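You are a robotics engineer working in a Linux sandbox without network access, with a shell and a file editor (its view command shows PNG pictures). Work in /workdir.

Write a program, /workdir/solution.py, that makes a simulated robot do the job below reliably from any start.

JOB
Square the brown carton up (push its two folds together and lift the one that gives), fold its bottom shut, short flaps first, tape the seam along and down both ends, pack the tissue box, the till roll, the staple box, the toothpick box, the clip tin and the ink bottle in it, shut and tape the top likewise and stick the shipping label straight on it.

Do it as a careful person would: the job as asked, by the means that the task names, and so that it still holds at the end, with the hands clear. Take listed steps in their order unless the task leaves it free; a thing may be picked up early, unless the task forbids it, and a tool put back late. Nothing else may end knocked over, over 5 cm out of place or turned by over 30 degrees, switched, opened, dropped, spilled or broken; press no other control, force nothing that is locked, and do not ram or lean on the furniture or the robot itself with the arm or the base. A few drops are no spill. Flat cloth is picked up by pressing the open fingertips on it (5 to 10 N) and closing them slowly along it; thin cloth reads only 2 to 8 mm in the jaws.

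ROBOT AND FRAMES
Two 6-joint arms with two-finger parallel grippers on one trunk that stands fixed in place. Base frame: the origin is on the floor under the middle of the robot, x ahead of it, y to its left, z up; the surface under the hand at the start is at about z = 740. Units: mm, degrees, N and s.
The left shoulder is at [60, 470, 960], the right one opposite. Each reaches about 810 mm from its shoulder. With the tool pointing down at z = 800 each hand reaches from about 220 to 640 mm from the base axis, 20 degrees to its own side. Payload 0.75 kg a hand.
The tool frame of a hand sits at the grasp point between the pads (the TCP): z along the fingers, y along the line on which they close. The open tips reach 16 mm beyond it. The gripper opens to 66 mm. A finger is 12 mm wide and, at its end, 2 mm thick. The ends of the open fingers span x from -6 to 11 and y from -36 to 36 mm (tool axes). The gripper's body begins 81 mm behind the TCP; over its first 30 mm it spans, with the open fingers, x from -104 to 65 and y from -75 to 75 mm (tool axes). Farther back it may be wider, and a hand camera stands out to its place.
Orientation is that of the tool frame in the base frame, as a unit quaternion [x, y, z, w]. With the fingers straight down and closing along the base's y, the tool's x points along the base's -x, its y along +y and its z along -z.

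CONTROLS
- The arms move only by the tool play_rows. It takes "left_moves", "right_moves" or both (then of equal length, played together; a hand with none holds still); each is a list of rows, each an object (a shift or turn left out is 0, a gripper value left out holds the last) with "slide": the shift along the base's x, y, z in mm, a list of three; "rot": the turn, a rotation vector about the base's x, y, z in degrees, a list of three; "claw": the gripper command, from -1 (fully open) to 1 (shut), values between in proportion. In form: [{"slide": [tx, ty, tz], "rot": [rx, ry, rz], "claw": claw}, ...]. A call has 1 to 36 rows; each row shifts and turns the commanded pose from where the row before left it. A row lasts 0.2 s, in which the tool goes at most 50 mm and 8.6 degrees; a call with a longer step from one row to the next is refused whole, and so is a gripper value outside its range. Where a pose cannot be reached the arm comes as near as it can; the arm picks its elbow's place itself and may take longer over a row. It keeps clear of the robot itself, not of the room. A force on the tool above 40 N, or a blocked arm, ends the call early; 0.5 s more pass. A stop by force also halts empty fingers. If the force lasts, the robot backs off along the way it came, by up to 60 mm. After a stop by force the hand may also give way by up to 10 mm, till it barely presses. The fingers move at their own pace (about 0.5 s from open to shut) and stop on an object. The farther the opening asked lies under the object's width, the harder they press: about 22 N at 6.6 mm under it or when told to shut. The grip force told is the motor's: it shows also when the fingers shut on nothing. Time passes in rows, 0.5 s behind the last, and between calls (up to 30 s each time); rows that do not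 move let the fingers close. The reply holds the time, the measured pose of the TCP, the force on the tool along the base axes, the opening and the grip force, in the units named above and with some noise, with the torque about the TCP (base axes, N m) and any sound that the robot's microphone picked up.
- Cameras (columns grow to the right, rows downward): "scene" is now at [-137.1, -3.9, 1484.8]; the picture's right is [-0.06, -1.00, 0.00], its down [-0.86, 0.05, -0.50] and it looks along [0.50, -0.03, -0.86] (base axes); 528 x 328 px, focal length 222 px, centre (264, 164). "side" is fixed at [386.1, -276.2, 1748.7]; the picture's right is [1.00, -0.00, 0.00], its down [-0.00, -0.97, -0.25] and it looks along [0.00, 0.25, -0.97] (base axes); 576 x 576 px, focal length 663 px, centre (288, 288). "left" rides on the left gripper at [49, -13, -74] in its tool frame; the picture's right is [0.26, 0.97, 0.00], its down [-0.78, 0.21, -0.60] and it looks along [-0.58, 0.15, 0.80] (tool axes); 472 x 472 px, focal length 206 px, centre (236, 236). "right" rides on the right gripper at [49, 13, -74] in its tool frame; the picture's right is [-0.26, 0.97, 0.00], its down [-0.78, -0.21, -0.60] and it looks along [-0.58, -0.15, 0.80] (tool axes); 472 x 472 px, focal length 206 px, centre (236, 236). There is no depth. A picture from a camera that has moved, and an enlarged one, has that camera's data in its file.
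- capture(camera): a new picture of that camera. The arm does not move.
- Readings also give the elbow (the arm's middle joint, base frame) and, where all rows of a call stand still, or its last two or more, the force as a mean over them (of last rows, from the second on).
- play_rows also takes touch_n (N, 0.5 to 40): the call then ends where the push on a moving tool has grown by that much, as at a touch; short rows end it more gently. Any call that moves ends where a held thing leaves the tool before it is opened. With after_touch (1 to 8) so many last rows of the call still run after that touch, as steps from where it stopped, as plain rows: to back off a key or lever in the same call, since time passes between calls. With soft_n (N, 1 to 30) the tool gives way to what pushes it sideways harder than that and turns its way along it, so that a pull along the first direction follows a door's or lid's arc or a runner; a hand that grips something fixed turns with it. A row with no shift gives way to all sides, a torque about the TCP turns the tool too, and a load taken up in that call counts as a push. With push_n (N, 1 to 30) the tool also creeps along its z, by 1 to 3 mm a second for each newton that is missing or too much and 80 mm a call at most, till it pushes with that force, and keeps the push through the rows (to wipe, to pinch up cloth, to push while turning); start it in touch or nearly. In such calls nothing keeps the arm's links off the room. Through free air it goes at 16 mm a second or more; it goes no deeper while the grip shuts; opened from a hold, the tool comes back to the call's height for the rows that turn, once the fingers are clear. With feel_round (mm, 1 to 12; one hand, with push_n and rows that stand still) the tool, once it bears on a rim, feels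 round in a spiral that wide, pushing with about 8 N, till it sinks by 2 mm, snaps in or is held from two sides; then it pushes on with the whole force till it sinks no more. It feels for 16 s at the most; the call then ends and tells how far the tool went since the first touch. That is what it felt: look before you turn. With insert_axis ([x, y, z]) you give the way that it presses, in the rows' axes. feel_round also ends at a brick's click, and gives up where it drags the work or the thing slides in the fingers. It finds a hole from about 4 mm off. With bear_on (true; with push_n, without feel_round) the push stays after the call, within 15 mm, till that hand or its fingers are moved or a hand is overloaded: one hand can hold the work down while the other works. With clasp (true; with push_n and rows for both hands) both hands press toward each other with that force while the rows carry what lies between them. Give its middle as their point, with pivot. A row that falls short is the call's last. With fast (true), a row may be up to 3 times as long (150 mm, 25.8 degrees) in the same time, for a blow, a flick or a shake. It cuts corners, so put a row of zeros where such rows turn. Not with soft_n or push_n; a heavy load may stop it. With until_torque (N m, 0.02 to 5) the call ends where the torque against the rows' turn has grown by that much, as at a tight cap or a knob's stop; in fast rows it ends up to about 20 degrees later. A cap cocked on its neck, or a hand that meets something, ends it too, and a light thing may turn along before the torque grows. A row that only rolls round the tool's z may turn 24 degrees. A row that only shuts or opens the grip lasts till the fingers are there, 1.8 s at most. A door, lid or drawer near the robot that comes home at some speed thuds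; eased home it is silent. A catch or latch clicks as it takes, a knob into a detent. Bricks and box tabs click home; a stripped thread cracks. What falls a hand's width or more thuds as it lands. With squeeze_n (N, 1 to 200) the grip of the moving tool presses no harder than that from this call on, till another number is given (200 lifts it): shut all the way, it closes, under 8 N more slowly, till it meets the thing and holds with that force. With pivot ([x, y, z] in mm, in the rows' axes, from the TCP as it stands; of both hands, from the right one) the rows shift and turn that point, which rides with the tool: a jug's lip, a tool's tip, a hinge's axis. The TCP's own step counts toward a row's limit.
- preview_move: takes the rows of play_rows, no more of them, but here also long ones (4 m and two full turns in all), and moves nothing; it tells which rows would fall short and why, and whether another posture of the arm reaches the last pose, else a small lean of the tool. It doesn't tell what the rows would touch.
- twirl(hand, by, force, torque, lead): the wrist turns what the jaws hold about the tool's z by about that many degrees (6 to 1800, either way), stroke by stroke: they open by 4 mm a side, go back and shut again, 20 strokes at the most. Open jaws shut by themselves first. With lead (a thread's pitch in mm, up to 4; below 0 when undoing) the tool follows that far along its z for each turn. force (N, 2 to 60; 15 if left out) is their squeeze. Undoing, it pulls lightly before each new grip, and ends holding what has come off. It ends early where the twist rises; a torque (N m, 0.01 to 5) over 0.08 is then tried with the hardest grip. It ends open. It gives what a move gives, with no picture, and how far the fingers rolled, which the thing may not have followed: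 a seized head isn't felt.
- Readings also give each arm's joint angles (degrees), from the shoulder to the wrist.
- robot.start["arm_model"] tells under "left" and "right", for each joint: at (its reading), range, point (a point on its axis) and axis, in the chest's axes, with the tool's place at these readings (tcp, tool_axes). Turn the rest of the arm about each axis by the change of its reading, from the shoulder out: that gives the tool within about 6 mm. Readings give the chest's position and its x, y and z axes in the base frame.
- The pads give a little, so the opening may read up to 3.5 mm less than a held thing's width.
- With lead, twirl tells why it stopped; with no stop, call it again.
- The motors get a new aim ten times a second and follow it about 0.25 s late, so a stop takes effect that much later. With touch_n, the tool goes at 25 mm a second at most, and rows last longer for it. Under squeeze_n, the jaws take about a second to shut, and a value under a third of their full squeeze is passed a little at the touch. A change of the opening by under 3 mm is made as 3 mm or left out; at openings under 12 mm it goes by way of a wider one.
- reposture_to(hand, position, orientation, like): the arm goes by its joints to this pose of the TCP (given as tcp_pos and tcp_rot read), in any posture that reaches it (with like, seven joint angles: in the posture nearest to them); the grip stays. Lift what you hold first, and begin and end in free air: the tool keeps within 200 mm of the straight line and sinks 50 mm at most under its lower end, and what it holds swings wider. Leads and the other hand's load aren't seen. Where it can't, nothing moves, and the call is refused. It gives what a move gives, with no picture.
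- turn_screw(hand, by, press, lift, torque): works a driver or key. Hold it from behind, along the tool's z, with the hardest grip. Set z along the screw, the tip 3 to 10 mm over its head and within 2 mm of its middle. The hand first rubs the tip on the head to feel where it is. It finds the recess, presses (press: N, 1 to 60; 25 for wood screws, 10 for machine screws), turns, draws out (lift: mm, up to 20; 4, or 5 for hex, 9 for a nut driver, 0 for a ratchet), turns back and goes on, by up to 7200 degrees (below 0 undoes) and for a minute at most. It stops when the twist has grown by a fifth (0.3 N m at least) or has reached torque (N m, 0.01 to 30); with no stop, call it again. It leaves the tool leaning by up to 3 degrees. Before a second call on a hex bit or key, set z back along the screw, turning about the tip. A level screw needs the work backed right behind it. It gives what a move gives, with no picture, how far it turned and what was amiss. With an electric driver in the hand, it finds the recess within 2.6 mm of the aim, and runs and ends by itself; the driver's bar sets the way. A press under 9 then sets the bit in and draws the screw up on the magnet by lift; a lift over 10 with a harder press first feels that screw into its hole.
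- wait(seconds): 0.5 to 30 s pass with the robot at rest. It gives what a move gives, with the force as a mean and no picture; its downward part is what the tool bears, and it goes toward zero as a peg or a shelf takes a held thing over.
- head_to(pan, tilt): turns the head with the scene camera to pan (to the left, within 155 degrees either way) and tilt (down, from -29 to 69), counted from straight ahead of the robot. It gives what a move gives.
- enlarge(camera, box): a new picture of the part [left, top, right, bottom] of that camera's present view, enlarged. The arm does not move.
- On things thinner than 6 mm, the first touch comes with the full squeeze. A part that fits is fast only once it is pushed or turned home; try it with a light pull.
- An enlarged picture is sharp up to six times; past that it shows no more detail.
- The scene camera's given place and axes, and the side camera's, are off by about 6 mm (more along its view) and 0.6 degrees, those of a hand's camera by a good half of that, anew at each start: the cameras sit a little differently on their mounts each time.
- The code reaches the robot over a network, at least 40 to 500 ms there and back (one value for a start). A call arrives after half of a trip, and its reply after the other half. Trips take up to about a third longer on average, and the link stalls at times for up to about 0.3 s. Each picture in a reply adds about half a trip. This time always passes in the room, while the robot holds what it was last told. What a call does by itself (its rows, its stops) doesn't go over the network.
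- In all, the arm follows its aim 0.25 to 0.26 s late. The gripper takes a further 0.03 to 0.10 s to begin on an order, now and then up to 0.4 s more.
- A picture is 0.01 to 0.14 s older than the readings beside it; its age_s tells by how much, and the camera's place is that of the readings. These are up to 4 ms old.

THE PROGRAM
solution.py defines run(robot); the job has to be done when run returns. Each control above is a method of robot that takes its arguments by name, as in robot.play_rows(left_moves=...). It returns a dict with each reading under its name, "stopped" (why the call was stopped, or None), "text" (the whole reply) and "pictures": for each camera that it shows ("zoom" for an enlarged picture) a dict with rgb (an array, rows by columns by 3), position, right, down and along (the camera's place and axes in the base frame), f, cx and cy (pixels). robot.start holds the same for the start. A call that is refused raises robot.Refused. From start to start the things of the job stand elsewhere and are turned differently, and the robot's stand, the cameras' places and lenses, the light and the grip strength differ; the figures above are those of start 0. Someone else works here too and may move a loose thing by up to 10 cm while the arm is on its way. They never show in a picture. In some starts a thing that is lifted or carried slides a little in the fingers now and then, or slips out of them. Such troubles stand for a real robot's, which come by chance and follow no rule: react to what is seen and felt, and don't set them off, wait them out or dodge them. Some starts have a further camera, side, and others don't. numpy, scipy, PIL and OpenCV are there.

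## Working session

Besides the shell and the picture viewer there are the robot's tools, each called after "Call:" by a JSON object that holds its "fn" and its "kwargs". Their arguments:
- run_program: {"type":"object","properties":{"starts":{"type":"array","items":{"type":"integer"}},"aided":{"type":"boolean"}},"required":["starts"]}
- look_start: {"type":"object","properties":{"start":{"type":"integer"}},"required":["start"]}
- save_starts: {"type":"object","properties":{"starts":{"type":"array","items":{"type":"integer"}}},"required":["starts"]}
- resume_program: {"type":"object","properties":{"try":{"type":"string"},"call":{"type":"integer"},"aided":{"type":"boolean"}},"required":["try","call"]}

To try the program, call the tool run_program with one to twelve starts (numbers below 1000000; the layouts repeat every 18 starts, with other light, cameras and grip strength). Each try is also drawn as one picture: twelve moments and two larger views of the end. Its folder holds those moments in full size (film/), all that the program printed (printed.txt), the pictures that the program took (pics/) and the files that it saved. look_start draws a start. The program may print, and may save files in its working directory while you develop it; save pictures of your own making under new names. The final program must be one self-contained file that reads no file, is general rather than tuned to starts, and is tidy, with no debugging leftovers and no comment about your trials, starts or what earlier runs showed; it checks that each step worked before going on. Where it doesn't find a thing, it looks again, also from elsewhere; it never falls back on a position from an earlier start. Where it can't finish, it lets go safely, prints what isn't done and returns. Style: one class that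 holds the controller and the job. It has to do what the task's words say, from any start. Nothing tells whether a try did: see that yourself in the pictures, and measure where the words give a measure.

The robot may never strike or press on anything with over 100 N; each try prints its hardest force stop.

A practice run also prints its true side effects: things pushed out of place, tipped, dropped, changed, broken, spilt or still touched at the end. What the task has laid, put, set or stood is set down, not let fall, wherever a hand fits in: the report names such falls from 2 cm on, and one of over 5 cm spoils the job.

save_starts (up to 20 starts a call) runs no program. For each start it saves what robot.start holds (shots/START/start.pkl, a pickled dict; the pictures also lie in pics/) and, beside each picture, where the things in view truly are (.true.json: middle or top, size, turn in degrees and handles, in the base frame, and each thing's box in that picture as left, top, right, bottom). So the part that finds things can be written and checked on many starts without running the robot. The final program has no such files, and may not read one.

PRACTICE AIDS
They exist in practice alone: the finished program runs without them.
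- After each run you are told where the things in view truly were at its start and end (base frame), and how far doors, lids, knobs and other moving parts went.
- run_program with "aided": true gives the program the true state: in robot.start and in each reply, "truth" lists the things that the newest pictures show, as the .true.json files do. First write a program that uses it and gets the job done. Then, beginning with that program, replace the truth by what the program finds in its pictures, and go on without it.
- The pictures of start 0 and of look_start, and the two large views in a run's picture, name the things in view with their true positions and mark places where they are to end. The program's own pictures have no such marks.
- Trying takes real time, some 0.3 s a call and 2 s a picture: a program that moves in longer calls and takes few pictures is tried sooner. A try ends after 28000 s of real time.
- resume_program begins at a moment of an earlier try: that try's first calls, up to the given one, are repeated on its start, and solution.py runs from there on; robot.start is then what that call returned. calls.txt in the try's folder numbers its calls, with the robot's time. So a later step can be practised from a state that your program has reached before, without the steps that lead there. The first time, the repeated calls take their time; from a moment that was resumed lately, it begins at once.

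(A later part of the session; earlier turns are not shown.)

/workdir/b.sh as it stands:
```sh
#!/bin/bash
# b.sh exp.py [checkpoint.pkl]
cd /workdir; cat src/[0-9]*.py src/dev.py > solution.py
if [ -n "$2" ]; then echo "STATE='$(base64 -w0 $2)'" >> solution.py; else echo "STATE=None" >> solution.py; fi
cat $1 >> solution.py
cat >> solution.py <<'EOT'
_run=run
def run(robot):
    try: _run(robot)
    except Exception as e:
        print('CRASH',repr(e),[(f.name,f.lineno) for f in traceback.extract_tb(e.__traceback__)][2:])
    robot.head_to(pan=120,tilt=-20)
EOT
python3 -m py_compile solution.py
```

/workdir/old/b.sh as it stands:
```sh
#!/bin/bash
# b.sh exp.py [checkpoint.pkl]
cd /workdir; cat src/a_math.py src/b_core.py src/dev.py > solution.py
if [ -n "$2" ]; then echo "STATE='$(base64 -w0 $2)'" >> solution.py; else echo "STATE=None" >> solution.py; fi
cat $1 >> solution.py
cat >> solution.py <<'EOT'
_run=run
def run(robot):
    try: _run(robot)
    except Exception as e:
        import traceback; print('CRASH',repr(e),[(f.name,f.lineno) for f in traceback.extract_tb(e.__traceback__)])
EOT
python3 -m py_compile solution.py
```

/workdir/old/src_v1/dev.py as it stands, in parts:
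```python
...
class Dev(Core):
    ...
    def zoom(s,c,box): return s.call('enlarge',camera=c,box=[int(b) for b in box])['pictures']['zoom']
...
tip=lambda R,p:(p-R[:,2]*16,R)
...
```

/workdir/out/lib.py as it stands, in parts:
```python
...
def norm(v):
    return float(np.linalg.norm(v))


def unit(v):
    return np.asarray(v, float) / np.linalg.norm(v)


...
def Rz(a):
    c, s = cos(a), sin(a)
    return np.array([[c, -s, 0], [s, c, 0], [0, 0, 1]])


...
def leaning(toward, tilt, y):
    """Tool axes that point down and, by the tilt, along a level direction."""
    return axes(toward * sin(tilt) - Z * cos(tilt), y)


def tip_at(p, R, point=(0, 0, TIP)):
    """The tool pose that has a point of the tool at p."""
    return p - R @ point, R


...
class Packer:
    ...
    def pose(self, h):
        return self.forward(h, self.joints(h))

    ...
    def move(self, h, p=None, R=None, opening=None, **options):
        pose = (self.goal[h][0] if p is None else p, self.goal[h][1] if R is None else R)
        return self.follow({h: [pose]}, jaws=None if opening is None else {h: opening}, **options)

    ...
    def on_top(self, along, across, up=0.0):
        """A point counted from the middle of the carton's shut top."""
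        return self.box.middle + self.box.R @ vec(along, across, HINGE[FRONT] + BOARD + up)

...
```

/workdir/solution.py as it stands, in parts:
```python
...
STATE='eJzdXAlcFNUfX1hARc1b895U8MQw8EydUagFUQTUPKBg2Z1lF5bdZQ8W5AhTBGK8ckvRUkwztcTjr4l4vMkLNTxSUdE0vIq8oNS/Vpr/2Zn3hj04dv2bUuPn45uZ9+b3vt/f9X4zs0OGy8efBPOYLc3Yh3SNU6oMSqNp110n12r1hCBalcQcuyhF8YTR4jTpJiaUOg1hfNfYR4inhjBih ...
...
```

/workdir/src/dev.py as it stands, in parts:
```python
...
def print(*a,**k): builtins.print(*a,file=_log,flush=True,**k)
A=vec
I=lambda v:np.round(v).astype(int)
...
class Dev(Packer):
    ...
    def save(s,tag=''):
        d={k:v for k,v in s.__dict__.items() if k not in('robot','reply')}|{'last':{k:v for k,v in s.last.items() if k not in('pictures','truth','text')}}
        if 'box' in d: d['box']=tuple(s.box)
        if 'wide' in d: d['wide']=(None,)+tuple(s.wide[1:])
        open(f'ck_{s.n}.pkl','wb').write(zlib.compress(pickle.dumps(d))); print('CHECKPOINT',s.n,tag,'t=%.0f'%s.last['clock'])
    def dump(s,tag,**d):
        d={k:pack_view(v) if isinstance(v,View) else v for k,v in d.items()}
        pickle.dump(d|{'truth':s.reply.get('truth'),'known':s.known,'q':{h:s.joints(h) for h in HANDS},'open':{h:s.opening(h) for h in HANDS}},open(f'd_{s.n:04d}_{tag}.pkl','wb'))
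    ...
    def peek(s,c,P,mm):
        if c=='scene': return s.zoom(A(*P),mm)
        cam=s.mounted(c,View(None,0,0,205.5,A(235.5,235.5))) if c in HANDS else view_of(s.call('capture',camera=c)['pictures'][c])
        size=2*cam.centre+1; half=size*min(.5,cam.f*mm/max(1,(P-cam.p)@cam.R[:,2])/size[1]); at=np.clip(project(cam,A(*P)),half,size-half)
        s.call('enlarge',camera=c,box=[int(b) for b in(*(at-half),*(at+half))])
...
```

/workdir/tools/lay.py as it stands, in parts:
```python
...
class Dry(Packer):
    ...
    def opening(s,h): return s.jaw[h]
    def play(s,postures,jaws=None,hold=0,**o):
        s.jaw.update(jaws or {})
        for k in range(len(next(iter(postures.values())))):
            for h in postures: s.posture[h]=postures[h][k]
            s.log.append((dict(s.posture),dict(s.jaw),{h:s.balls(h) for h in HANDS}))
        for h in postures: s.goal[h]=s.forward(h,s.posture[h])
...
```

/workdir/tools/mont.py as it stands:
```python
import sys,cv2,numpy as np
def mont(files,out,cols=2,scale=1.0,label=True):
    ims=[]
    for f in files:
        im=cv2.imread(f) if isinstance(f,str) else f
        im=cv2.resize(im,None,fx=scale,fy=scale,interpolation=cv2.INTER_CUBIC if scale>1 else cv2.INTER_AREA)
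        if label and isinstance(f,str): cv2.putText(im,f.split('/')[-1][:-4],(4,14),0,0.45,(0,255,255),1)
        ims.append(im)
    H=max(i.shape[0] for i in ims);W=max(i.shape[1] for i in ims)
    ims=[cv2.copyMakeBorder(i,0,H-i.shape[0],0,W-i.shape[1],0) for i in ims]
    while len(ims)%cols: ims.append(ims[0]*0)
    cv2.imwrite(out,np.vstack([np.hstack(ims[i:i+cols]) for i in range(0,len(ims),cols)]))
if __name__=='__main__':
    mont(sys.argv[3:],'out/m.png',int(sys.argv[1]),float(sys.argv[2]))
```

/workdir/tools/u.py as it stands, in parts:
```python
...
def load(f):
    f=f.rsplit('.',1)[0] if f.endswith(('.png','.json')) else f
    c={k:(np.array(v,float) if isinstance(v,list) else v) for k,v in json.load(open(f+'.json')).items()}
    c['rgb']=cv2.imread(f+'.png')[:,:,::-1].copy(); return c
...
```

```bash
cd /workdir && cat src/5_square.py src/6_fold.py src/7_tape.py
```

```text
    # ---- squaring the carton up ----

    def others(self, *but):
        return [b for name, bs in self.things.items() if name not in ("table", "carton") + but for b in bs]

    def floor_room(self, points, place, *but):
        """The least level distance from some points, given in the axes of a place, to what stands on the table."""
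        balls = carried(np.column_stack([points, np.zeros((len(points), 2))]), vec(*place[:2], TABLE), Rz(place[2]))
        return gaps(balls, [(R, middle, half + 500 * Z) for R, middle, half in self.others(*but)]).min()

    def lying_place(self, step, least, most, ahead=0):
        """The place, within some shifts of the lying carton, at which the hands fit best for a step of squaring up."""
        reach = LONG + 2 * SHORT * cos(step[0])
        rim = border((LONG + reach) / 2, 130) + ((reach - LONG) / 2, 0)
        hands = np.vstack([carried(hand_balls(h, 24), *pose) for h, pose in at_folds(np.zeros(3), *step[:4], 4).items()])

        def cost(place):
            nearest = min(place[0] + Rz(place[2])[0, :2] @ p for p in ((-LONG, -40), (LONG, -60), (reach, -40)))
            tight = min(slack(self.inverse(h, *pose)) for h, pose in at_folds(place, *step[:4]).items())
            if nearest < self.edge or tight < 4:
                return np.inf
            rub = min(self.floor_room(rim, self.flat + (place - self.flat) * k) + 3 - (6 + step[0] / 6) * k ** 4
                      for k in np.linspace(0.2, 1, 5))
            room = gaps(carried(hands, vec(*place[:2], 0), Rz(place[2])), self.others()).min()
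            return (max(0, 18 + step[0] / 6 - room) ** 2 + 3 * min(0, rub) ** 2 + max(0, 12 - tight) ** 2
                    + norm((place - self.flat) * (1, 1, 4)) / 10 + (max(0, ahead - place[0]) / 2) ** 2)

        dice = np.random.default_rng(2)
        best = (cost(self.flat) - 25, self.flat)
        for k in range(2500):
            shift = dice.uniform(least, most) if k < 1800 else best[1] - self.flat + dice.normal(0, (10, 4, 1.5))
            place = self.flat + np.clip(shift, least, most)
            best = min(best, (cost(place), place), key=lambda c: c[0])
        if not np.isfinite(best[0]):
            raise Trouble("there is no place at which both hands reach the carton's folds")
        return best[1]

    def sliding(self, h, place, spots):
        """Tool poses that keep a fingertip on a spot of the flat carton while it slides to a place."""
        ways = []
        for spot, tilt, aside in product(spots, (10, 25, 38, 50), range(-60, 61, 15)):
            on = [vec(*p[:2], TABLE + 8) + Rz(p[2]) @ vec(*spot, 0) for p in np.linspace(self.flat, place, 5)]
            C = Rz(heading(on[0] - shoulder(h)) + aside)
            poses = [tip_at(p, leaning(C[:, 0], tilt, C[:, 1]), HEEL) for p in on]
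            ways.append((tilt / 10 + abs(aside) / 20 - spot[1] / 40, poses, poses))
        return self.choose(h, "the flat carton", ways, least=6, opening=8, touching=("table", "carton"))

    def slide_flat(self, place):
        """Presses the fingertips on the flat carton and draws it to a place; it takes both hands to turn it."""
        try:
            paths = {"left": self.sliding("left", place, [(-65, 0), (-80, -105), (-40, -105)])}
        except Trouble:
            paths = {}
            place = self.flat + 0.7 * (place - self.flat + (Rz(place[2]) - Rz(self.flat[2]))[:, 0] * SHORT) * (1, 1, 0)
        paths["right"] = self.sliding("right", place, [(90, 0), (90, -40)])
        for h in paths:
            self.go(h, moved(paths[h][0], 40 * Z), 8)
        self.follow({h: paths[h][:1] for h in paths}, step=10)
        for h in paths:
            self.push[h] = unit(paths[h][-1][0] - paths[h][0][0] - Z) * 2 - Z * 7
        self.stay(*paths)
        self.follow(paths, step=10, hold=1)
        self.ease()
        self.follow({h: [moved(paths[h][-1], 60 * Z)] for h in paths})
        self.flat = place

    def squeeze(self, place, corner, lift, left_tilt, right_tilt, force):
        """Pushes the folds together till the carton's corner has that angle."""
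        u = Rz(place[2])[:, 0]
        self.push = {"left": u * min(force, 12) - Z * (3 + force / 2) * (lift == 0), "right": -u * force}
        poses = at_folds(place, corner, lift, left_tilt, right_tilt)
        self.follow({h: [poses[h]] for h in HANDS}, step=4 if corner < 20 else 7)

    def span(self):
        return norm(self.tip("right") - self.tip("left"))

    def prise_open(self, higher):
        """Pushes the flat carton's folds together and lifts the right one; tells whether the carton gave."""
        u = Rz(self.flat[2])[:, 0]
        beside = at_folds(self.flat, *SQUARING[0][:4], off=6)
        self.point = {h: TOE for h in HANDS}
        for h in HANDS:
            self.go(h, moved(beside[h], 70 * Z), 24)
        self.follow({h: [moved(beside[h], 16 * Z)] for h in HANDS}, step=15)
        self.settle(*HANDS)
        self.follow({"left": [moved(beside["left"], 4 * Z)], "right": [beside["right"]]}, step=5)
        self.touch_down(*HANDS)
        self.shift("right", Z * higher)
        self.settle("right", within=0.8)
        self.shift("right", -u * 16, step=4)
        self.push = {"left": u * 4 - Z * 6, "right": -u * 4}
        self.stay(*HANDS)
        flat, start = self.span(), dict(self.goal)
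        self.flat[:2] += (u * ((self.tip("left") - vec(*self.flat[:2], 0)) @ u + LONG + 1))[:2]
        if abs(flat - 370) < 12:
            self.push = {"left": u * 10 - Z * 8, "right": -u * 10}
            self.stay(*HANDS)
            for step in SQUARING[1:5]:
                self.squeeze(self.flat, *step)
            if 12 < flat - self.span() < 36:
                return True
            self.follow({h: [start[h]] for h in HANDS}, step=8)
        self.ease()
        self.follow({h: [moved(beside[h], 4 * Z), moved(beside[h], 90 * Z)] for h in HANDS}, step=15)
        return False

    def overbend(self):
        """Squeezes the opened carton past square and lets it spring back."""
        u, end = Rz(self.flat[2])[:, 0], self.lying_place(EASING[-1], (-30, -80, 0), (80, 0, 0), ahead=400)
        for step in SQUARING[5:]:
            self.flat = self.flat - u * 6 * (step[0] > 100)
            self.squeeze(self.flat, *step)
        for step, place in zip(EASING, np.linspace(self.flat, end, len(EASING))):
            self.squeeze(place, *step)
        self.follow({"left": [moved(self.goal["left"], 10 * Z - 14 * u)], "right": [moved(self.goal["right"], 60 * u)]}, step=7)
        self.shift("left", 110 * Z - 30 * u)
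        self.things["carton"] = panels(lying(*end, 78))
        self.park(*HANDS)
        self.box = lying(*end, 78)

    def stand_up(self):
        """Takes the open carton by a long flap and stands it at the work place."""
        box, spot, ways = self.box, self.work_place(), []
        start, lies = vec(*box.middle[:2], heading(box.R[:, 0])), box.R[2, 2] < 0.7
        spot[2] = start[2] + wrap(spot[2] - start[2], 180)
        boxes = []
        for roll, part in STANDING:
            x, y, yaw = start + (spot - start) * part
            boxes.append(box._replace(middle=vec(x, y, box.middle[2]), R=Rz(yaw)))
            if lies:
                boxes[-1] = Box(vec(x, y, TABLE + 82 * cos(roll) + 131 * sin(roll)), Rz(yaw) @ Rx(90 - roll),
                                box.corner, (roll / 5 - 18,) * 4)
        for along, slant, flip in product((-40, 0, 40), range(-48, 49, 8), (1, -1)):
            poses = [pinching(step, BACK, along, 48, slant, flip) for step in boxes]
            poses = [backed(poses[0], 50)] + poses + [backed(poses[-1], 60)]
            ways.append((abs(along) / 8 + abs(slant) / 16, poses, poses))
        poses = self.choose("right", "a flap of the carton", ways, opening=60, touching=("carton",))
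        self.go("right", poses[0], 60)
        self.settle("right", within=3)
        self.move("right", *poses[1], step=12)
        if self.grip("right", 0) > 0.8:
            self.follow({"right": poses[2:-1]}, step=15, hold=1)
            self.box = boxes[-1]
        self.grip("right", 36)
        self.move("right", *backed(self.goal["right"], 60), step=15)
        self.things["carton"] = panels(self.box)

    def work_place(self):
        """Where the carton is best folded and taped: in reach of both hands and clear of the rest."""
        rated = []
        for x, y in product(range(320, 520, 5), range(-330, -80, 5)):
            room = self.floor_room(border(108, 83), (x, y, -95))
            rated.append((math.hypot(x - 385, y + 168) + 3 * max(0, 35 - room) + 3 * max(0, self.edge + 115 - x), x, y))
        return vec(*min(rated)[1:], -95)

    def square_up(self):
        for higher in (0.5, 2, 0, 3, 1, 2, 0, 4):
            for _ in range(3):
                self.find_flat()
                place = self.lying_place(SQUARING[0], (-220, -80, -15), (40, 80, 35))
                if norm((place - self.flat) * (1, 1, 3)) < 9:
                    break
                self.slide_flat(place)
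            else:
                self.find_flat()
            if self.prise_open(higher):
                self.overbend()
                self.find_box()
                return self.stand_up()
        raise Trouble("the flat carton does not give")

    # ---- folding the flaps ----

    def on_top(self, along, across, up=0.0):
        """A point counted from the middle of the carton's shut top."""
        return self.box.middle + self.box.R @ vec(along, across, HINGE[FRONT] + BOARD + up)

    def behind_flap(self, k, along, out, fold):
        p, F = on_flap(self.box, k, along, out, fold)
        return p - 3 * F[:, 1]

    def expect(self, *upper):
        self.box = self.box._replace(upper=upper)
        self.things["carton"] = panels(self.box)

    def bend(self, h, k, boxes):
        """Pinches a flap and leads it, and the carton with it, through a list of states."""
        ways = []
        for along, slant, flip in product((-20, 0, 20), range(-40, 41, 8), (1, -1)):
            poses = [pinching(box, k, along, 52, slant, flip) for box in [self.box] + boxes]
            ways.append((abs(along) / 10 + abs(slant) / 8, [backed(poses[0], 45)] + poses, poses))
        poses = self.choose(h, "a flap", ways, opening=8, touching=("carton",), least=-6)
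        self.go(h, backed(poses[0], 45), 36)
        self.settle(h, within=3)
        self.move(h, *poses[0], step=15)
        if self.grip(h, 0) > 0.8:
            self.follow({h: poses[1:]}, step=10)
            self.box = boxes[-1]
        self.grip(h, 24)
        self.move(h, *backed(self.goal[h], 45), step=15)
        self.find_box()

    def crease(self, k):
        """Bends a short flap in between the long ones, which holds the carton square."""
        square = upright(*self.work_place())
        self.bend("right", k, [square._replace(upper=tuple(np.where(np.arange(4) == k, fold, self.box.upper)))
                               for fold in (15, 35, 56, 28)])

    def fold_short_flaps(self):
        """Each hand folds a short flap; the right hand's open jaws then hold both down."""
        (u, v, _), now = self.box.R.T, self.box.upper
        self.point = {h: vec(0, 0, TIP) for h in HANDS}
        self.box = self.box._replace(corner=90.0)
        self.expect(now[FRONT], 106, now[BACK], 106)
        right = [tip_at(self.behind_flap(RIGHT, 0, 58 + fold / 8, fold), axes(-Z, -u), (0, -34, TIP))
                 for fold in (now[RIGHT] - 14, *np.maximum(now[RIGHT], (30, 55, 64, 72, 78, 92, 104)))]
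        ways = []
        for tilt, off, flip in product((35, 40, 45, 50), (0, 10, 20), (1, -1)):
            poses = [tip_at(self.behind_flap(LEFT, 0, 60 - fold / 5.5, fold), Rz(off) @ leaning(u, tilt, flip * v))
                     for fold in (now[LEFT] - 14, *np.maximum(now[LEFT], (30, 58, 80, 95, 106, 106, 106)))]
            ways.append((tilt / 3 + off / 3, poses, poses))
        left = self.choose("left", "the left short flap", ways, opening=16, touching=("carton",), least=-3,
                           others=[self.inverse("right", *pose) for pose in right])
        self.expect(*now)
        self.go("right", moved(right[0], 50 * Z), 66)
        self.go("left", backed(left[0], 30), 16)
        self.follow({"left": left[:1], "right": right[:1]}, step=15)
        self.settle(*HANDS, within=2.5)
        self.follow({"left": left[1:], "right": right[1:]}, step=8)
        self.expect(now[FRONT], 104, now[BACK], 104)
        self.shift("left", 60 * Z - 70 * u, step=15)

    def fold_long_flaps(self):
        """The left hand bends the near flap over the short ones; the right hand folds the far one and presses both down."""
        (u, v, _), now = self.box.R.T, self.box.upper
        self.expect(90, 90, now[BACK], 90)
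        ways = []
        for slant, along, flip in product((54, 58, 62, 66, 70), (-55, -65), (1, -1)):
            poses = [pinching(self.box, FRONT, along, 55, slant, flip, fold) for fold in (now[FRONT], 15, 30, 45, 58)]
            ways.append((abs(slant - 58) / 3, poses, poses))
        left = self.choose("left", "the near long flap", ways, opening=4, touching=("carton",), least=-3)
        self.expect(*now)
        self.go("left", moved(left[0], 45 * Z - 20 * u), 30)
        self.settle("left", within=2.5)
        self.move("left", *left[0], step=12)
        self.grip("left", 0)
        self.push["left"] = -7 * Z
        self.follow({"left": left[1:]}, step=8)
        self.expect(58, 88, now[BACK], 88)
        self.shift("right", 125 * Z + 15 * u)
        R = leaning(-u, 20, v)
        right = [tip_at(self.behind_flap(BACK, -60, 68, fold), R, (0, 34, TIP)) for fold in (now[BACK] - 14, 10, 30, 50, 66)]
        self.follow({"right": [moved(right[0], 40 * Z), right[0]]})
        self.push["left"] = 2 * v - 7 * Z
        self.follow({"left": left[-1:] * 4, "right": right[1:]}, step=8)
        self.ease()
        self.grip("left", 16)
        self.move("left", *backed(left[-1], 80), step=15)
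        self.push["right"] = -12 * Z
        self.move("right", *tip_at(self.on_top(70, 0, 2), R), step=8)
        self.expect(90, 90, 90, 90)

    # ---- taping ----

    def taping(self, along, up, lean, across=0.0):
        """The gun's pose with its roller at a place by the seam and its handle leaning ahead."""
        u, v, _ = self.box.R.T
        R = axes(v, Z * sin(lean) - u * cos(lean))
        return self.on_top(along, across, up) - R @ ROLLER, R

    def gun_angle(self, guns):
        """The angle of the fingers to the gun's handle at which the hand reaches all along the seam."""
        ways = [(-angle / 4, [holding_gun(*gun, angle) for gun in guns], angle) for angle in range(-60, -19, 5)]
        return self.choose("right", "the start of the seam", ways, touching=("carton",), others=[PARK], opening=22)

    def hold_seam(self, places, beside):
        """The left hand presses both long flaps down, clear of some postures of the right arm."""
        (u, v, _), ways = self.box.R.T, []
        for along, off, tilt, flip in product(places, range(0, 71, 10), (45, 50, 55, 60), (1, -1)):
            pose = tip_at(self.on_top(along, 0), Rz(off) @ leaning(u, tilt, flip * v), (6 * flip, 0, TIP))
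            ways.append((off / 10 + tilt / 5, [pose] * len(beside), pose))
        pose = self.choose("left", "the seam", ways, least=-8, opening=66, touching=("carton",), others=beside)
        self.go("left", moved(pose, 30 * Z), 66)
        self.settle("left", within=3)
        self.move("left", *moved(pose, 2 * Z), step=8)
        self.push["left"] = -13 * Z
        self.stay("left")

    def leave_seam(self, h):
        self.ease(h)
        self.move(h, *backed(moved(self.goal[h], 25 * Z), 30))

    def raising(self, pitch, angle, spin):
        """The tool poses that take the lying gun by its handle and stand it on its nose."""
        p, R = vec(*self.gun[:2], TABLE + 37), Rz(self.gun[2])
        poses = []
        for part in np.linspace(0, 1, 10):
            G = R @ Rz(spin * part ** 2) @ Ry(90 * part)
            nose = p + R @ (NOSE - X * min(60, 120 * part))
            poses.append(holding_gun(nose - G @ NOSE, G, pitch + (angle - pitch) * part))
        return poses

    def take_gun(self, angle):
        ways = []
        for pitch, spin in product((60, 70, 80), (0, 20, 40)):
            poses = self.raising(pitch, angle, spin)
            ways.append((pitch / 10 + spin / 20, poses + [moved(poses[-1], 60 * Z)], poses))
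        self.way_up = self.choose("right", "the tape gun", ways, opening=60, touching=("gun", "table", "tape gun board"))
        self.go("right", backed(self.way_up[0], 50), 60)
        self.settle("right", within=3)
        self.move("right", *self.way_up[0], step=12)
        self.settle("right")
        if not 17 < self.grip("right", 0) < 26:
            return False
        del self.things["gun"]
        self.follow({"right": self.way_up[1:6]}, step=14)
        self.push["right"] = -3 * Z
        self.follow({"right": self.way_up[6:]}, step=14, hold=1)
        self.settle("right", within=2, tries=1)
        p, R = holding_gun(np.zeros(3), np.eye(3), angle)
        self.held["right"], self.point["right"] = carried(GUN_BALLS, -p @ R, R.T), (ROLLER - p) @ R
        self.load["right"], self.angle = (4 * Z, (vec(20, 0, 0) - p) @ R), angle
        self.ease("right")
        self.shift("right", 60 * Z, step=15)
        return True

    def roll_tape(self, steps):
        u = self.box.R[:, 0]
        for along, up, lean, ahead, down in steps:
            self.push["right"] = u * ahead - Z * down
            self.move("right", *holding_gun(*self.taping(along, up, lean), self.angle), step=10, swing=3)

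    def tape_seam(self):
        way = [holding_gun(*self.taping(*step), self.angle) for step in PASSING + (TAPING[0][:3],)]
        self.go("right", way[0])
        self.follow({"right": way[1:]}, step=18)
        self.settle("right", within=2)
        self.roll_tape(TAPING[1:7])
        self.ease("left")
        self.follow({"left": [moved(self.goal["left"], self.box.R @ by) for by in ((0, -10, 25), (0, -100, 25), (-220, -100, 25))]})
        self.roll_tape(TAPING[7:8])
        self.hold_seam((-70,), [self.posture["right"]])
        self.roll_tape(TAPING[8:])

    def get_ready(self):
        guns = [self.taping(*step) for step in PASSING] + [self.taping(*step[:3]) for step in TAPING[1:7]]
        angle = self.gun_angle(guns)
        self.things["taping"] = [block for gun in guns for block in gun_blocks(*gun)]
        self.hold_seam(range(-20, 21, 10), [self.posture["right"]] + [self.inverse("right", *holding_gun(*g, angle)) for g in guns])
        del self.things["taping"]
        self.leave_seam("right")
        return angle
```

```bash
cd /workdir && cat src/dev.py tools/lay.py tools/L.py /tmp/t3.py; ls runs | tail -20; cut -c1-200 runs/068*/log.txt | tail -60
```

```text
import builtins, pickle, base64, json, traceback, zlib
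np.set_printoptions(precision=1,suppress=True,linewidth=200)
_log=open('log.txt','w')
def print(*a,**k): builtins.print(*a,file=_log,flush=True,**k)
A=vec
I=lambda v:np.round(v).astype(int)
def pack_view(v): return (np.clip(v.rgb+.5,0,255).astype(np.uint8),)+tuple(v[1:])
EDGE=[230,260,230,245,320,240,255,290,260,245,240,270,280,260,235,245,300,240]
LAY=[(420,-77),(485,-79),(441,-155),(462,-31),(518,-66),(490,-182),(452,-121),(503,-135),(492,-126),(449,-75),(480,-128),(516,-139),(506,-128),(510,-205),(451,-81),(455,-93),(538,-184),(493,-114)]
SIDES=('front','right','back','left')
def true_box(truth,near):
    T={t['name'][13:]:t for t in truth if t['name'].startswith('brown carton')}
    now=lambda n,d=0:T.get(n,{}).get('now',d)
    cs=[now(n,None) for n in('left wall','right wall')]+[180-now('back wall') if 'back wall' in T else None]; cs=[c for c in cs if c is not None]
    corner=np.mean(cs) if cs else 90.
    up,lo=(tuple(now(f'{k} {e} flap',d) for k in SIDES) for e,d in(('bottom',0),('top',0)))
    names=[n for k in SIDES for n in((k+' wall' if k!='front' else ''),k+' bottom flap',k+' top flap')]
    def res(x,R0):
        R=turn(x[3:6])@R0; P=panels(Box(x[:3],R,x[6],up,lo)); o=[[(x[6]-corner)*(3 if cs else .01)]]
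        for i,n in enumerate(names):
            if n in T:
                o.append(P[i][1]-T[n]['centre'])
                if 'axis' in T[n]: o.append(60*np.cross(P[i][0][:,0 if i%3 else 2],T[n]['axis']))
        return np.concatenate(o)
    f,R0=min(((least_squares(res,np.r_[near.middle,0,0,0,corner],args=(near.R@M,)),near.R@M) for M in(np.eye(3),Rx(180),Ry(180),Rz(180))),key=lambda c:c[0].cost)
    x=f.x; R=turn(x[3:6])@R0; c=x[6]; sw=lambda a,o:tuple(a[i] for i in o)
    bs=[Box(x[:3],R,c,up,lo),Box(x[:3],R@Rz(180),c,sw(up,(2,3,0,1)),sw(lo,(2,3,0,1))),Box(x[:3],R@Rx(180),180-c,sw(lo,(2,1,0,3)),sw(up,(2,1,0,3))),Box(x[:3],R@Ry(180),180-c,sw(lo,(0,3,2,1)),sw(up,(0,3,2,1)))]
    return min(bs,key=lambda b:norm(turn_of(b.R@near.R.T)))
class Dev(Packer):
    n=0
    def __init__(s,robot,state=None):
        s.reply=robot.start; s.known={}
        if state:
            s.robot=robot; s.__dict__.update(pickle.loads(zlib.decompress(base64.b64decode(state))))
            s.things.pop('red tape gun',0)
            if 'box' in s.__dict__: s.box=Box(*s.box)
            if 'wide' in s.__dict__: s.wide=View(*s.wide)
            if 'left_tcp_pos' in robot.start: s.last=robot.start
        else: super().__init__(robot)
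        for t in robot.start.get('truth',[]): s.known[t['name']]=t
    def call(s,name,**k):
        r=super().call(name,**k); s.n+=1; s.reply=r
        if r.get('stopped'): print(f'   [{s.n}] STOP',r['stopped'][:110])
        if r.get('heard'): print(f'   [{s.n}] HEARD',r['heard'])
        for l in r.get('text','').split('\n'):
            if 'out of reach' in l: print(f'   [{s.n}]',l[:170])
        for t in r.get('truth',[]): s.known[t['name']]=t
        return r
    def save(s,tag=''):
        d={k:v for k,v in s.__dict__.items() if k not in('robot','reply')}|{'last':{k:v for k,v in s.last.items() if k not in('pictures','truth','text')}}
        if 'box' in d: d['box']=tuple(s.box)
        if 'wide' in d: d['wide']=(None,)+tuple(s.wide[1:])
        open(f'ck_{s.n}.pkl','wb').write(zlib.compress(pickle.dumps(d))); print('CHECKPOINT',s.n,tag,'t=%.0f'%s.last['clock'])
    def dump(s,tag,**d):
        d={k:pack_view(v) if isinstance(v,View) else v for k,v in d.items()}
        pickle.dump(d|{'truth':s.reply.get('truth'),'known':s.known,'q':{h:s.joints(h) for h in HANDS},'open':{h:s.opening(h) for h in HANDS}},open(f'd_{s.n:04d}_{tag}.pkl','wb'))
    def thing(s,name): return s.known.get(name)
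    def cs(s):
        T={t['name']:t for t in s.reply.get('truth',[])}; o=''
        for n in('brown carton','brown carton inside'):
            if n in T: t=T[n]; o+=f"{n[13:15]}{I(t.get('centre',t.get('top')))} yaw={t['yaw']:.0f} tilt={t.get('tilt')} "; break
        for n,t in sorted(T.items()):
            if 'now' in t and abs(t['now']-90)>2.5 and abs(t['now'])>2.5: o+=''.join(w[0].upper() if i==0 else w[0] for i,w in enumerate(n.split()[2:4]))+f"={t['now']:.0f} "
        print('      ',o)
    def ts(s,name):
        t=[t for t in s.reply.get('truth',[]) if t['name']==name]; print('      ',t and {k:v for k,v in t[0].items() if k not in('box','size')})
    def gs(s):
        t=[t for t in s.reply.get('truth',[]) if t['name']=='red tape gun']
        if t and len(s.held['right']):
            p,R=s.pose('right'); a,A_=holding_gun(np.zeros(3),np.eye(3),s.angle); G=R@A_.T; print('       gun off',I((A(*t[0]['centre'])-p+G@a)@G),t[0]['yaw'],t[0]['tilt'],'roller',I((s.tip('right')-s.on_top(0,0))@s.box.R),'low',t[0]['foot_top_z'][0])
    def peek(s,c,P,mm):
        if c=='scene': return s.zoom(A(*P),mm)
        cam=s.mounted(c,View(None,0,0,205.5,A(235.5,235.5))) if c in HANDS else view_of(s.call('capture',camera=c)['pictures'][c])
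        size=2*cam.centre+1; half=size*min(.5,cam.f*mm/max(1,(P-cam.p)@cam.R[:,2])/size[1]); at=np.clip(project(cam,A(*P)),half,size-half)
        s.call('enlarge',camera=c,box=[int(b) for b in(*(at-half),*(at+half))])
    def felt(s,h):
        q=s.joints(h); cmd=inverse(h,*s.aim[h],q-s.zero[h])
        d=cmd+s.zero[h]+sag(h,q)-q-wind_up(h,q,*s.load[h])
        J=np.column_stack([wind_up(h,q,e,s.point[h]) for e in np.eye(3)])
        return np.linalg.lstsq(J/JOINT_FRICTION[:,None],d/JOINT_FRICTION,rcond=None)[0]
    def show(s,tag='',hs=HANDS,C=np.eye(3)):
        o=f'[{s.n}] {tag}'
        for h in hs:
            p,R=s.pose(h); gp,gR=s.goal[h]
            try: f=I(s.felt(h)@C)
            except Exception: f=None
            o+=f' | {h[0]} e={I((p+R@s.point[h]-gp-gR@s.point[h])@C)} r={norm(turn_of(R@gR.T)):.0f} f={f} op={s.opening(h):.0f}'
        print(o)
    def adjust(s,place,sightings):
        0 and s.dump('cal',place=place,mount=dict(s.mount),sightings=[(c,q,pack_view(v),(r[0][1:],r[1])) for c,q,v,r in sightings])
        super().adjust(place,sightings); print('views',len(sightings),'flat',s.flat)
    def true_survey(s):
        for tag,P in (('goods',A(490,s.flat[1]+310,770)),('gun',A(440,s.flat[1]-390,770))): s.dump(tag,view=s.zoom(P,220),wide=s.mounted('scene',s.wide))
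        for n,t in s.known.items():
            if 'size' in t and 'centre' in t and 'carton' not in n and n!='red tape gun': s.things[n]=[(Rz(t['yaw']),A(*t['centre']),A(*t['size'])/2)]
        for g in('till roll','clip tin','ink bottle'): t=s.known[g]; s.things[g]=round_thing(*t['centre'][:2],t['size'][0]/2,t['size'][2],748)
        s.edge=EDGE[int(np.argmin([norm(s.flat[:2]-p) for p in LAY]))]
        t=s.known['red tape gun']; G,C=A(*t['centre']),Rz(t['yaw']); s.gun=A(*G[:2],t['yaw'])
        s.things['gun']=[(C,G+C@A(-93,-17,0),A(65,11,20)),(C,G+C@A(125,-35,0),A(30,28,29))]+[(C@Rz(a),G+C@A(43,7.5,0),A(53,22,29)) for a in(0,45,90,135)]
    def find_flat(s):
        s.dump('flat',view=s.zoom(A(*s.flat[:2],740)+Rz(s.flat[2])[:,0]*80,190),guess=s.flat); b=true_box(s.reply['truth'],lying(*s.flat)); f=A(*panels(b)[0][1][:2],heading(b.R[:,0]))
        print(f'[{s.n}] flat',f,'off',f-s.flat); s.flat=f; s.things['carton']=flat_carton(*f)
    def find_box(s):
        v=s.zoom(s.box.middle,210); b=true_box(s.reply['truth'],s.box)
        if min(s.box.lower)>80: b=b._replace(lower=s.box.lower)
        s.dump('box',view=v,guess=tuple(s.box),true=tuple(b),balls=np.vstack([s.balls(h) for h in HANDS]))
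        print(f'[{s.n}] box',I(b.middle),'yaw %.0f'%heading(b.R[:,0]),'off',I(b.middle-s.box.middle),I(turn_of(b.R@s.box.R.T)),'corner %.0f'%b.corner,I(b.upper),I(b.lower)); s.box=b; s.things['carton']=panels(b)
    def squeeze(s,place,*a):
        super().squeeze(place,*a)
        if a[0] in(135,): s.show(f'th={a[0]} span={s.span():.0f}',C=Rz(place[2]))
    def prise_open(s,k):
        r=super().prise_open(k); print('prise',k,r); return r
    verbose=False
    def follow(s,paths,*a,**k):
        r=super().follow(paths,*a,**k)
        if s.verbose: s.show(hs=list(paths),C=s.box.R); s.cs(); s.gs()
        return r
def checkpointed(*names):
    for nm in names:
        def f(s,*a,_f=getattr(Dev,nm),_n=nm,**k): s.save(_n); return _f(s,*a,**k)
        setattr(Dev,nm,f)
def verbose(*names):
    for nm in names:
        def f(s,*a,_f=getattr(Dev,nm),**k):
            Dev.verbose=True
            try: return _f(s,*a,**k)
            finally: Dev.verbose=False
        setattr(Dev,nm,f)
exec(open('/workdir/tools/L.py').read())
EDGE=[230,260,230,245,320,240,255,290,260,245,240,270,280,260,235,245,300,240]
def truth(n):
    for f in sorted(glob.glob('/workdir/runs/*/d_*_gun.pkl')):
        if int(f.split('start')[1].split('/')[0])%18==n: return pickle.load(open(f,'rb'))['known']
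HAVE=sorted({int(f.split('start')[1].split('/')[0])%18 for f in glob.glob('/workdir/runs/*/d_*_gun.pkl')})
class Dry(Packer):
    def __init__(s,n):
        class R: start=pickle.load(open(f'/workdir/shots/{n}/start.pkl','rb'))
        s.dry=False; super().__init__(R); s.dry=True; s.known=K=truth(n); s.jaw={h:66 for h in HANDS}; s.log=[]; s.no=n
        for h in HANDS: s.posture[h]=PARK.copy(); s.goal[h]=s.forward(h,PARK)
        t=K['brown carton inside']; s.flat=A(*(t['top']+Rz(t['yaw'])[:,1]*45)[:2],t['yaw']); s.edge=EDGE[n]
        m=A(*s.flat[:2],0)+Rz(s.flat[2])[:,0]*80; s.things['sheet']=[standing(m[0]+330,m[1],0,(200,600,400))]
        for nm,t in K.items():
            if 'size' in t and 'centre' in t and 'carton' not in nm and nm!='red tape gun': s.things[nm]=[(Rz(t['yaw']),A(*t['centre']),A(*t['size'])/2)]
        for g in('till roll','clip tin','ink bottle'): t=K[g]; s.things[g]=round_thing(*t['centre'][:2],t['size'][0]/2,t['size'][2],748)
        t=K['red tape gun']; G,C=A(*t['centre']),Rz(t['yaw']); s.gun=A(*G[:2],t['yaw'])
        s.things['gun']=[(C,G+C@A(-93,-17,0),A(65,11,20)),(C,G+C@A(125,-35,0),A(30,28,29))]+[(C@Rz(a),G+C@A(43,7.5,0),A(53,22,29)) for a in(0,45,90,135)]
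    def joints(s,h): return s.posture[h] if s.dry else super().joints(h)
    def opening(s,h): return s.jaw[h]
    def play(s,postures,jaws=None,hold=0,**o):
        s.jaw.update(jaws or {})
        for k in range(len(next(iter(postures.values())))):
            for h in postures: s.posture[h]=postures[h][k]
            s.log.append((dict(s.posture),dict(s.jaw),{h:s.balls(h) for h in HANDS}))
        for h in postures: s.goal[h]=s.forward(h,s.posture[h])
    def find_flat(s): s.things['carton']=flat_carton(*s.flat)
    def slide_flat(s,p): f=s.flat; super().slide_flat(p); s.note+=f' slide{np.round(s.flat-f)}'
    def span(s): return max(super().span(),371) if s.tip('right')[2]<760 else super().span()
    note=''
    def report(s,tag='',skip=('carton',)):
        o=f'{s.no:2d} {tag}'
        for h in HANDS:
            qs=[l[0][h] for l in s.log]; k=int(np.argmin([min(margin(q),q[2]-24,abs(q[4])) for q in qs])); q=qs[k]
            B=[l[2][h] for l in s.log]
            c=min((gaps(np.vstack([x[(20 if nm=='table' else 0):] for x in B]),bs).min(),nm[:7]) for nm,bs in s.things.items() if nm not in skip)
            o+=f' | {h[0]} sl {min(margin(q),q[2]-24,abs(q[4])):3.0f}@{k}/{len(qs)} {np.round(q).astype(int)} q2max {max(q[2] for q in qs):.0f} cl {c[0]:3.0f} {c[1]:7s}'
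        d=[]
        for l in s.log:
            a,b=(l[2][h] for h in HANDS); d.append((cdist(a[:,:3],b[:,:3])-a[:,3:]-b[:,3]).min())
        print(' '.join(o.split()),f'arms {min(d):.0f}@{np.argmin(d)}',s.note); s.log=[]; s.note=''
    def find_box(s): s.things['carton']=panels(s.box)
    def grip(s,h,o,**k): super().grip(h,o); return max(o,2)
    def choose(s,h,what,ways,near=None,want=20.,least=0.,**where):
        ways=list(ways)
        try: return super().choose(h,what,ways,near,want,least,**where)
        except Trouble:
            res=[]
            for i,(c,poses,key) in enumerate(ways):
                qs=[near]
                for p in poses: qs.append(s.inverse(h,*p,qs[-1]))
                sl=[slack(q) for q in qs[1:]]; res.append((sum(min(x,3) for x in sl),i,sl,qs[1:]))
            res=sorted(res,key=lambda r:-r[0])[:30]
            if min(res[0][2])>=2:
                rm,r=max(((s.room(h,r[3],**where),r) for r in res if min(r[2])>=2),key=lambda c:c[0].min()); B=s.balls(h,r[3][rm.argmin()],where.get('opening'))
                print('   way',r[1],'room',rm.astype(int),sorted((int(gaps(B,bs).min()),nm) for nm,bs in s.things.items())[:3])
            else: r=res[0]; print('   way',r[1],'slack',np.array(r[2]).astype(int),r[3][int(np.argmin(r[2]))])
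            raise
import glob,pickle,json,sys,os,time
sys.path.insert(0,'/workdir/tools')
from mont import mont
_src=''.join(open(f).read() for f in sorted(glob.glob('/workdir/src/[0-9]*.py')))
open('/workdir/out/lib.py','w').write(_src)
exec(compile(_src,'/workdir/out/lib.py','exec'))
np.set_printoptions(precision=1,suppress=True,linewidth=200)
A=vec
def bgr(v): return np.ascontiguousarray(np.clip(v.rgb if hasattr(v,'rgb') else v,0,255).astype(np.uint8)[:,:,::-1])
def dots(im,uv,col=(0,255,0),r=1):
    for q in np.reshape(uv,(-1,2)):
        if abs(q).max()<5000: cv2.circle(im,(int(round(q[0]*8)),int(round(q[1]*8))),int(r*8),col,-1,cv2.LINE_AA,3)
    return im
exec(open('/workdir/tools/lay.py').read())
for n in map(int,sys.argv[1].split(',')) if sys.argv[1]!='all' else HAVE:
    b=Dry(n); b.box=upright(*b.work_place(),76); b.find_box()
    for f in sys.argv[2:]:
        try: exec(f.lstrip('-'))
        except Trouble as e: print(n,f,e); break
        if b.log and f[0]!='-': b.report(f[:14])
        b.log=[]
052_start9
053_start9
054_start9
055_start1
055_start7
056_start7
057_start7
058_start2
058_start6
059_start2
060_start10
060_start8
061_start10
062_start10
063_start10
064_start10
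065_start10
066_start10
067_start10
068_start10
True
       gun off [-13   9  49] -9.0 52 roller [336 235 -95] low 847.0
CHECKPOINT 206  t=413
[208]  | r e=[-9 -2 12] r=2 f=[0 0 0] op=22
       [ 291 -169  871] yaw=-97 tilt=90 
       gun off [-8  6 43] 2.0 54 roller [-145   -2  -46] low 887.0
[211]  | r e=[19 10 -7] r=3 f=[0 1 0] op=22
       [ 291 -169  871] yaw=-97 tilt=90 
       gun off [-9  7 44] -5.0 54 roller [-102   10  -65] low 870.0
[212]  | r e=[17  9 -9] r=3 f=[-1  1 -1] op=22
       [ 291 -169  871] yaw=-97 tilt=90 
       gun off [-8  7 43] 6.0 55 roller [-104    9  -16] low 917.0
[213]  | r e=[ 20   5 -16] r=4 f=[ 1 -1  1] op=22
       [ 291 -169  871] yaw=-97 tilt=90 
       gun off [-8  6 43] 5.0 55 roller [-98   5 -13] low 919.0
[214]  | r e=[ 13  -1 -18] r=3 f=[ 1 -1  0] op=22
       [ 291 -169  871] yaw=-97 tilt=90 
       gun off [-8  7 44] 6.0 56 roller [-98  -1  -9] low 922.0
[215]  | r e=[ 12 -14 -29] r=5 f=[ 0  0 -1] op=22
       [ 291 -169  871] yaw=-97 tilt=90 
       gun off [-8  7 43] 6.0 58 roller [-90 -14 -17] low 910.0
[216]  | r e=[  8 -19 -32] r=5 f=[ 0  0 -2] op=22
       [ 290 -169  871] yaw=-97 tilt=90 
       gun off [-8  6 44] 7.0 58 roller [-80 -19 -20] low 905.0
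[217]  | l e=[ 2 -3  3] r=1 f=[ 0  2 -5] op=66
       [236   0 899] yaw=-85 tilt=89 Bb=53 Fb=81 
       gun off [-8  6 45] 7.0 59 roller [-81 -22 -22] low 902.0
[218]  | r e=[ 13 -17 -27] r=5 f=[ 0  1 -3] op=22
       [236   1 899] yaw=-85 tilt=89 Bb=53 Fb=81 
       gun off [-8  6 47] 17.0 59 roller [ 83 -17 -15] low 910.0
[222]  | l e=[ 3 -2 12] r=1 f=[ 6  4 -3] op=65
       [ 328 -110  871] yaw=-74 tilt=90 Bb=78 Fb=56 
       gun off [-8  7 46] 17.0 59 roller [ 84 -17 -15] low 910.0
[224]  | r e=[ 17  -2 -19] r=3 f=[-2  2 -5] op=22
       [ 332 -109  871] yaw=-74 tilt=90 Bb=81 Fb=68 
       gun off [-7  5 47] 37.0 64 roller [119  -2  -7] low 918.0
[225]  | r e=[  5  -1 -10] r=1 f=[ 1  0 -1] op=22
       [ 332 -109  871] yaw=-74 tilt=90 Bb=81 Fb=68 
       gun off [-6  5 48] 42.0 70 roller [116  -1  -1] low 918.0
[226]  | r e=[-2  2  3] r=2 f=[-1  1 -2] op=22
       [ 332 -109  871] yaw=-74 tilt=90 Bb=81 Fb=68 
       gun off [-5  4 47] 45.0 75 roller [116   2   5] low 921.0
[227]  | r e=[-6  2  8] r=3 f=[-1  1 -2] op=22
       [ 332 -109  871] yaw=-74 tilt=90 Bb=81 Fb=68 
       gun off [-4  3 48] 45.0 78 roller [115   2   1] low 914.0
[228]  | r e=[-4  0  4] r=3 f=[-3  2 -3] op=22
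       [ 332 -109  871] yaw=-74 tilt=90 Bb=81 Fb=68 
       gun off [-6  3 48] 45.0 78 roller [117   0 -71] low 842.0
[229]  | r e=[-16   1  13] r=5 f=[-4  2 -5] op=22
       [ 332 -109  871] yaw=-74 tilt=90 Bb=81 Fb=68 
       gun off [-6  4 48] 40.0 70 roller [104   1 -62] low 856.0
[230]  | r e=[-26  -7   9] r=6 f=[-2  3 -4] op=22
       [ 332 -109  871] yaw=-74 tilt=90 Bb=81 Fb=68 
       gun off [-7  5 47] 33.0 64 roller [ 94  -7 -66] low 855.0
[231]  | r e=[-4 -1 -2] r=2 f=[1 1 0] op=22
       [ 332 -109  871] yaw=-74 tilt=90 Bb=81 Fb=68 
       gun off [-7  6 47] 30.0 61 roller [146  -1 -62] low 864.0
[232] box [412 -90 871] yaw -74 off [39 87  0] [ 0  0 23] corner 88 [68 90 81 89] [0 0 0 0]
CHECKPOINT 232  t=468
```

```bash
cd /workdir && ls runs/068_start10 runs/068_start10/film runs/068_start10/pics | head -60; sed -n 190,210p runs/068_start10/calls.txt | cut -c1-160; python3 tools/mont.py 2 1 start0/pics/000_scene.png start0/pics/000_side.png $(ls runs/068_start10/pics/*.png | sort -V | tail -2)
```

```text
runs/068_start10:
calls.txt
ck_206.pkl
ck_232.pkl
d_0206_held.pkl
d_0232_box.pkl
film
film.png
log.txt
pics
printed.txt
solution.py

runs/068_start10/film:
00_344s.png
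01_364s.png
02_364s.png
03_384s.png
04_384s.png
05_406s.png
06_406s.png
07_428s.png
08_428s.png
09_454s.png
10_454s.png
11_472s.png

runs/068_start10/pics:
237_zoom.json
237_zoom.png
250_zoom.json
250_zoom.png
278_zoom.json
278_zoom.png
190 386.5 s play_rows
191 388.1 s play_rows
192 389.3 s play_rows
193 390.7 s play_rows
194 391.0 s enlarge
195 392.4 s play_rows
196 395.9 s play_rows
197 397.7 s play_rows
198 398.7 s play_rows
199 399.7 s play_rows
200 400.6 s play_rows
201 402.4 s play_rows
202 406.4 s play_rows
203 410.6 s play_rows
204 411.6 s play_rows
205 413.2 s play_rows
206 413.5 s enlarge
207 416.2 s play_rows
208 421.6 s play_rows
209 422.6 s play_rows
210 423.7 s play_rows
```

View /workdir/out/m.png

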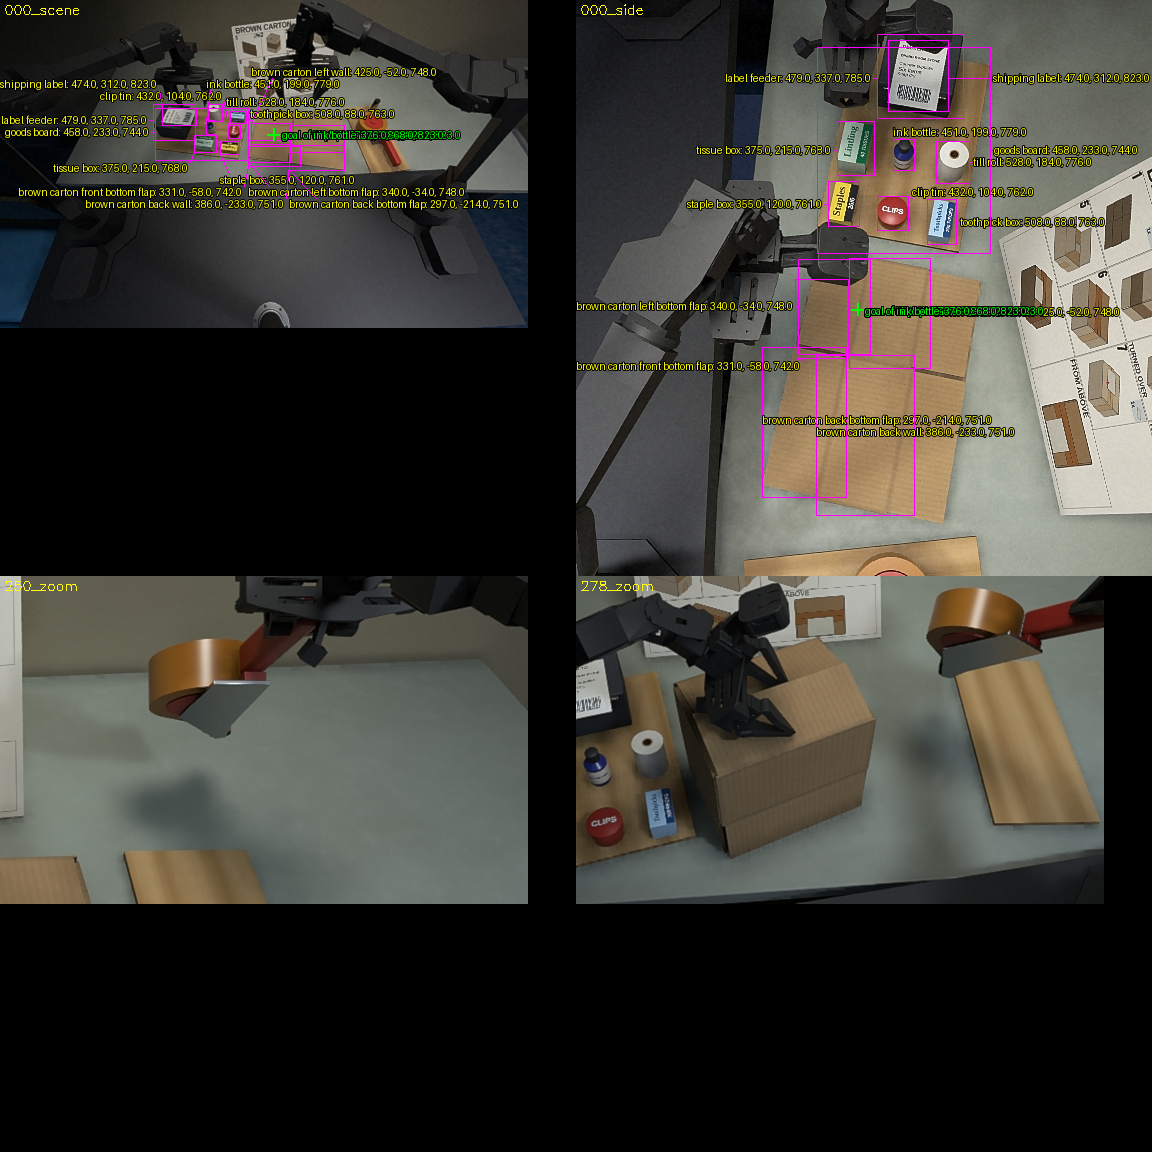

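```bash
cd /workdir && python3 -c "
import pickle
d=pickle.load(open('runs/068_start10/d_0206_held.pkl','rb'))
for t in d['truth']:
    if 'gun' in t['name'] or 'tape' in t['name']: print(t)
print(d['q'])
d=pickle.load(open(sorted(__import__('glob').glob('runs/060_start10/d_*_gun.pkl'))[0],'rb'))
for t in d['truth']:
    if 'gun' in t['name'] or 'tape' in t['name']: print(t)
"; tail -25 runs/068_start10/printed.txt | cut -c1-300
```

```text
{'name': 'red tape gun', 'centre': [619.0, -492.0, 987.0], 'size': [307.0, 125.0, 58.0], 'yaw': -9.0, 'tilt': 52, 'foot_top_z': [847.0, 1127.0], 'handles': [[560.0, -500.0, 1061.0]]}
{'left': array([  74.9565371 ,   56.92692896,   40.45361384,  -54.612511  ,
         49.95938029, -108.50578485]), 'right': array([-2.53948573,  1.69453913, 95.76357782, -7.03651251, 41.16368675,
       11.58673367])}
{'name': 'red tape gun', 'centre': [443.0, -473.0, 777.0], 'size': [307.0, 125.0, 58.0], 'yaw': -10.0, 'tilt': 0, 'foot_top_z': [748.0, 806.0], 'handles': [[348.0, -473.0, 777.0]]}
{'name': 'tape gun board', 'centre': [444.0, -477.0, 744.0], 'size': [150.0, 330.0, 8.0], 'yaw': -100.0, 'tilt': 0, 'foot_top_z': [740.0, 748.0]}
```

```bash
cd /workdir && python3 - <<'E'
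s=open('src/dev.py').read()
a=s.index('    def gs(s):'); b=s.index('    def peek(')
s=s[:a]+'''    def true_grip(s):
        t=[t for t in s.reply.get('truth',[]) if t['name']=='red tape gun']
        if not t: return None
        p,R=s.pose('right'); c,h=(A(*t[0]['centre'])-p)@R,(A(*t[0]['handles'][0])-p)@R; d=c-h
        a=np.degrees(np.arctan2(-d[0],d[2])); w=np.degrees(np.arcsin(d[1]/norm(d)))-10
        return a,w,h+3.6*unit(d*(1,0,1)),t[0]
    def gs(s):
        g=s.true_grip()
        if g and s.opening('right')<30 and norm(g[2])<60:
            print('       gun angle %.0f wag %.0f grip'%g[:2],I(g[2]),'tilt',g[3]['tilt'],'roller',I((s.tip('right')-s.on_top(0,0))@s.box.R),'low',g[3]['foot_top_z'][0],'op %.1f'%s.opening('right'))
'''+s[b:]
open('src/dev.py','w').write(s)
E
cat > e.py <<'E'
def run(robot):
    b=Dev(robot,STATE); h='right'
    def look(tag): print(tag,b.last['right_gripper_force']); b.dump('held',view=b.zoom(b.pose(h)[0]-Z*100,170)); b.gs()
    look('start')
    p=b.goal[h][0]-Z*30
    def tilt(t,spin=50):
        C=Rz(spin); b.move(h,*tip_at(p,leaning(C[:,0],t,C[:,1])),hold=2)
    tilt(40); look('spun')
    tilt(55); look('55')
    tilt(70); look('70')
    tilt(50)
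    for f in (14,10,7,5):
        b.play({h:[b.posture[h]]},jaws={h:0},hold=5,squeeze_n=f); look(f'sq {f}')
    b.play({h:[b.posture[h]]},jaws={h:0},hold=3,squeeze_n=200); look('full')
    tilt(40); look('40'); b.save()
E
./b.sh e.py runs/068_start10/ck_206.pkl
```

```text
(no output)
```

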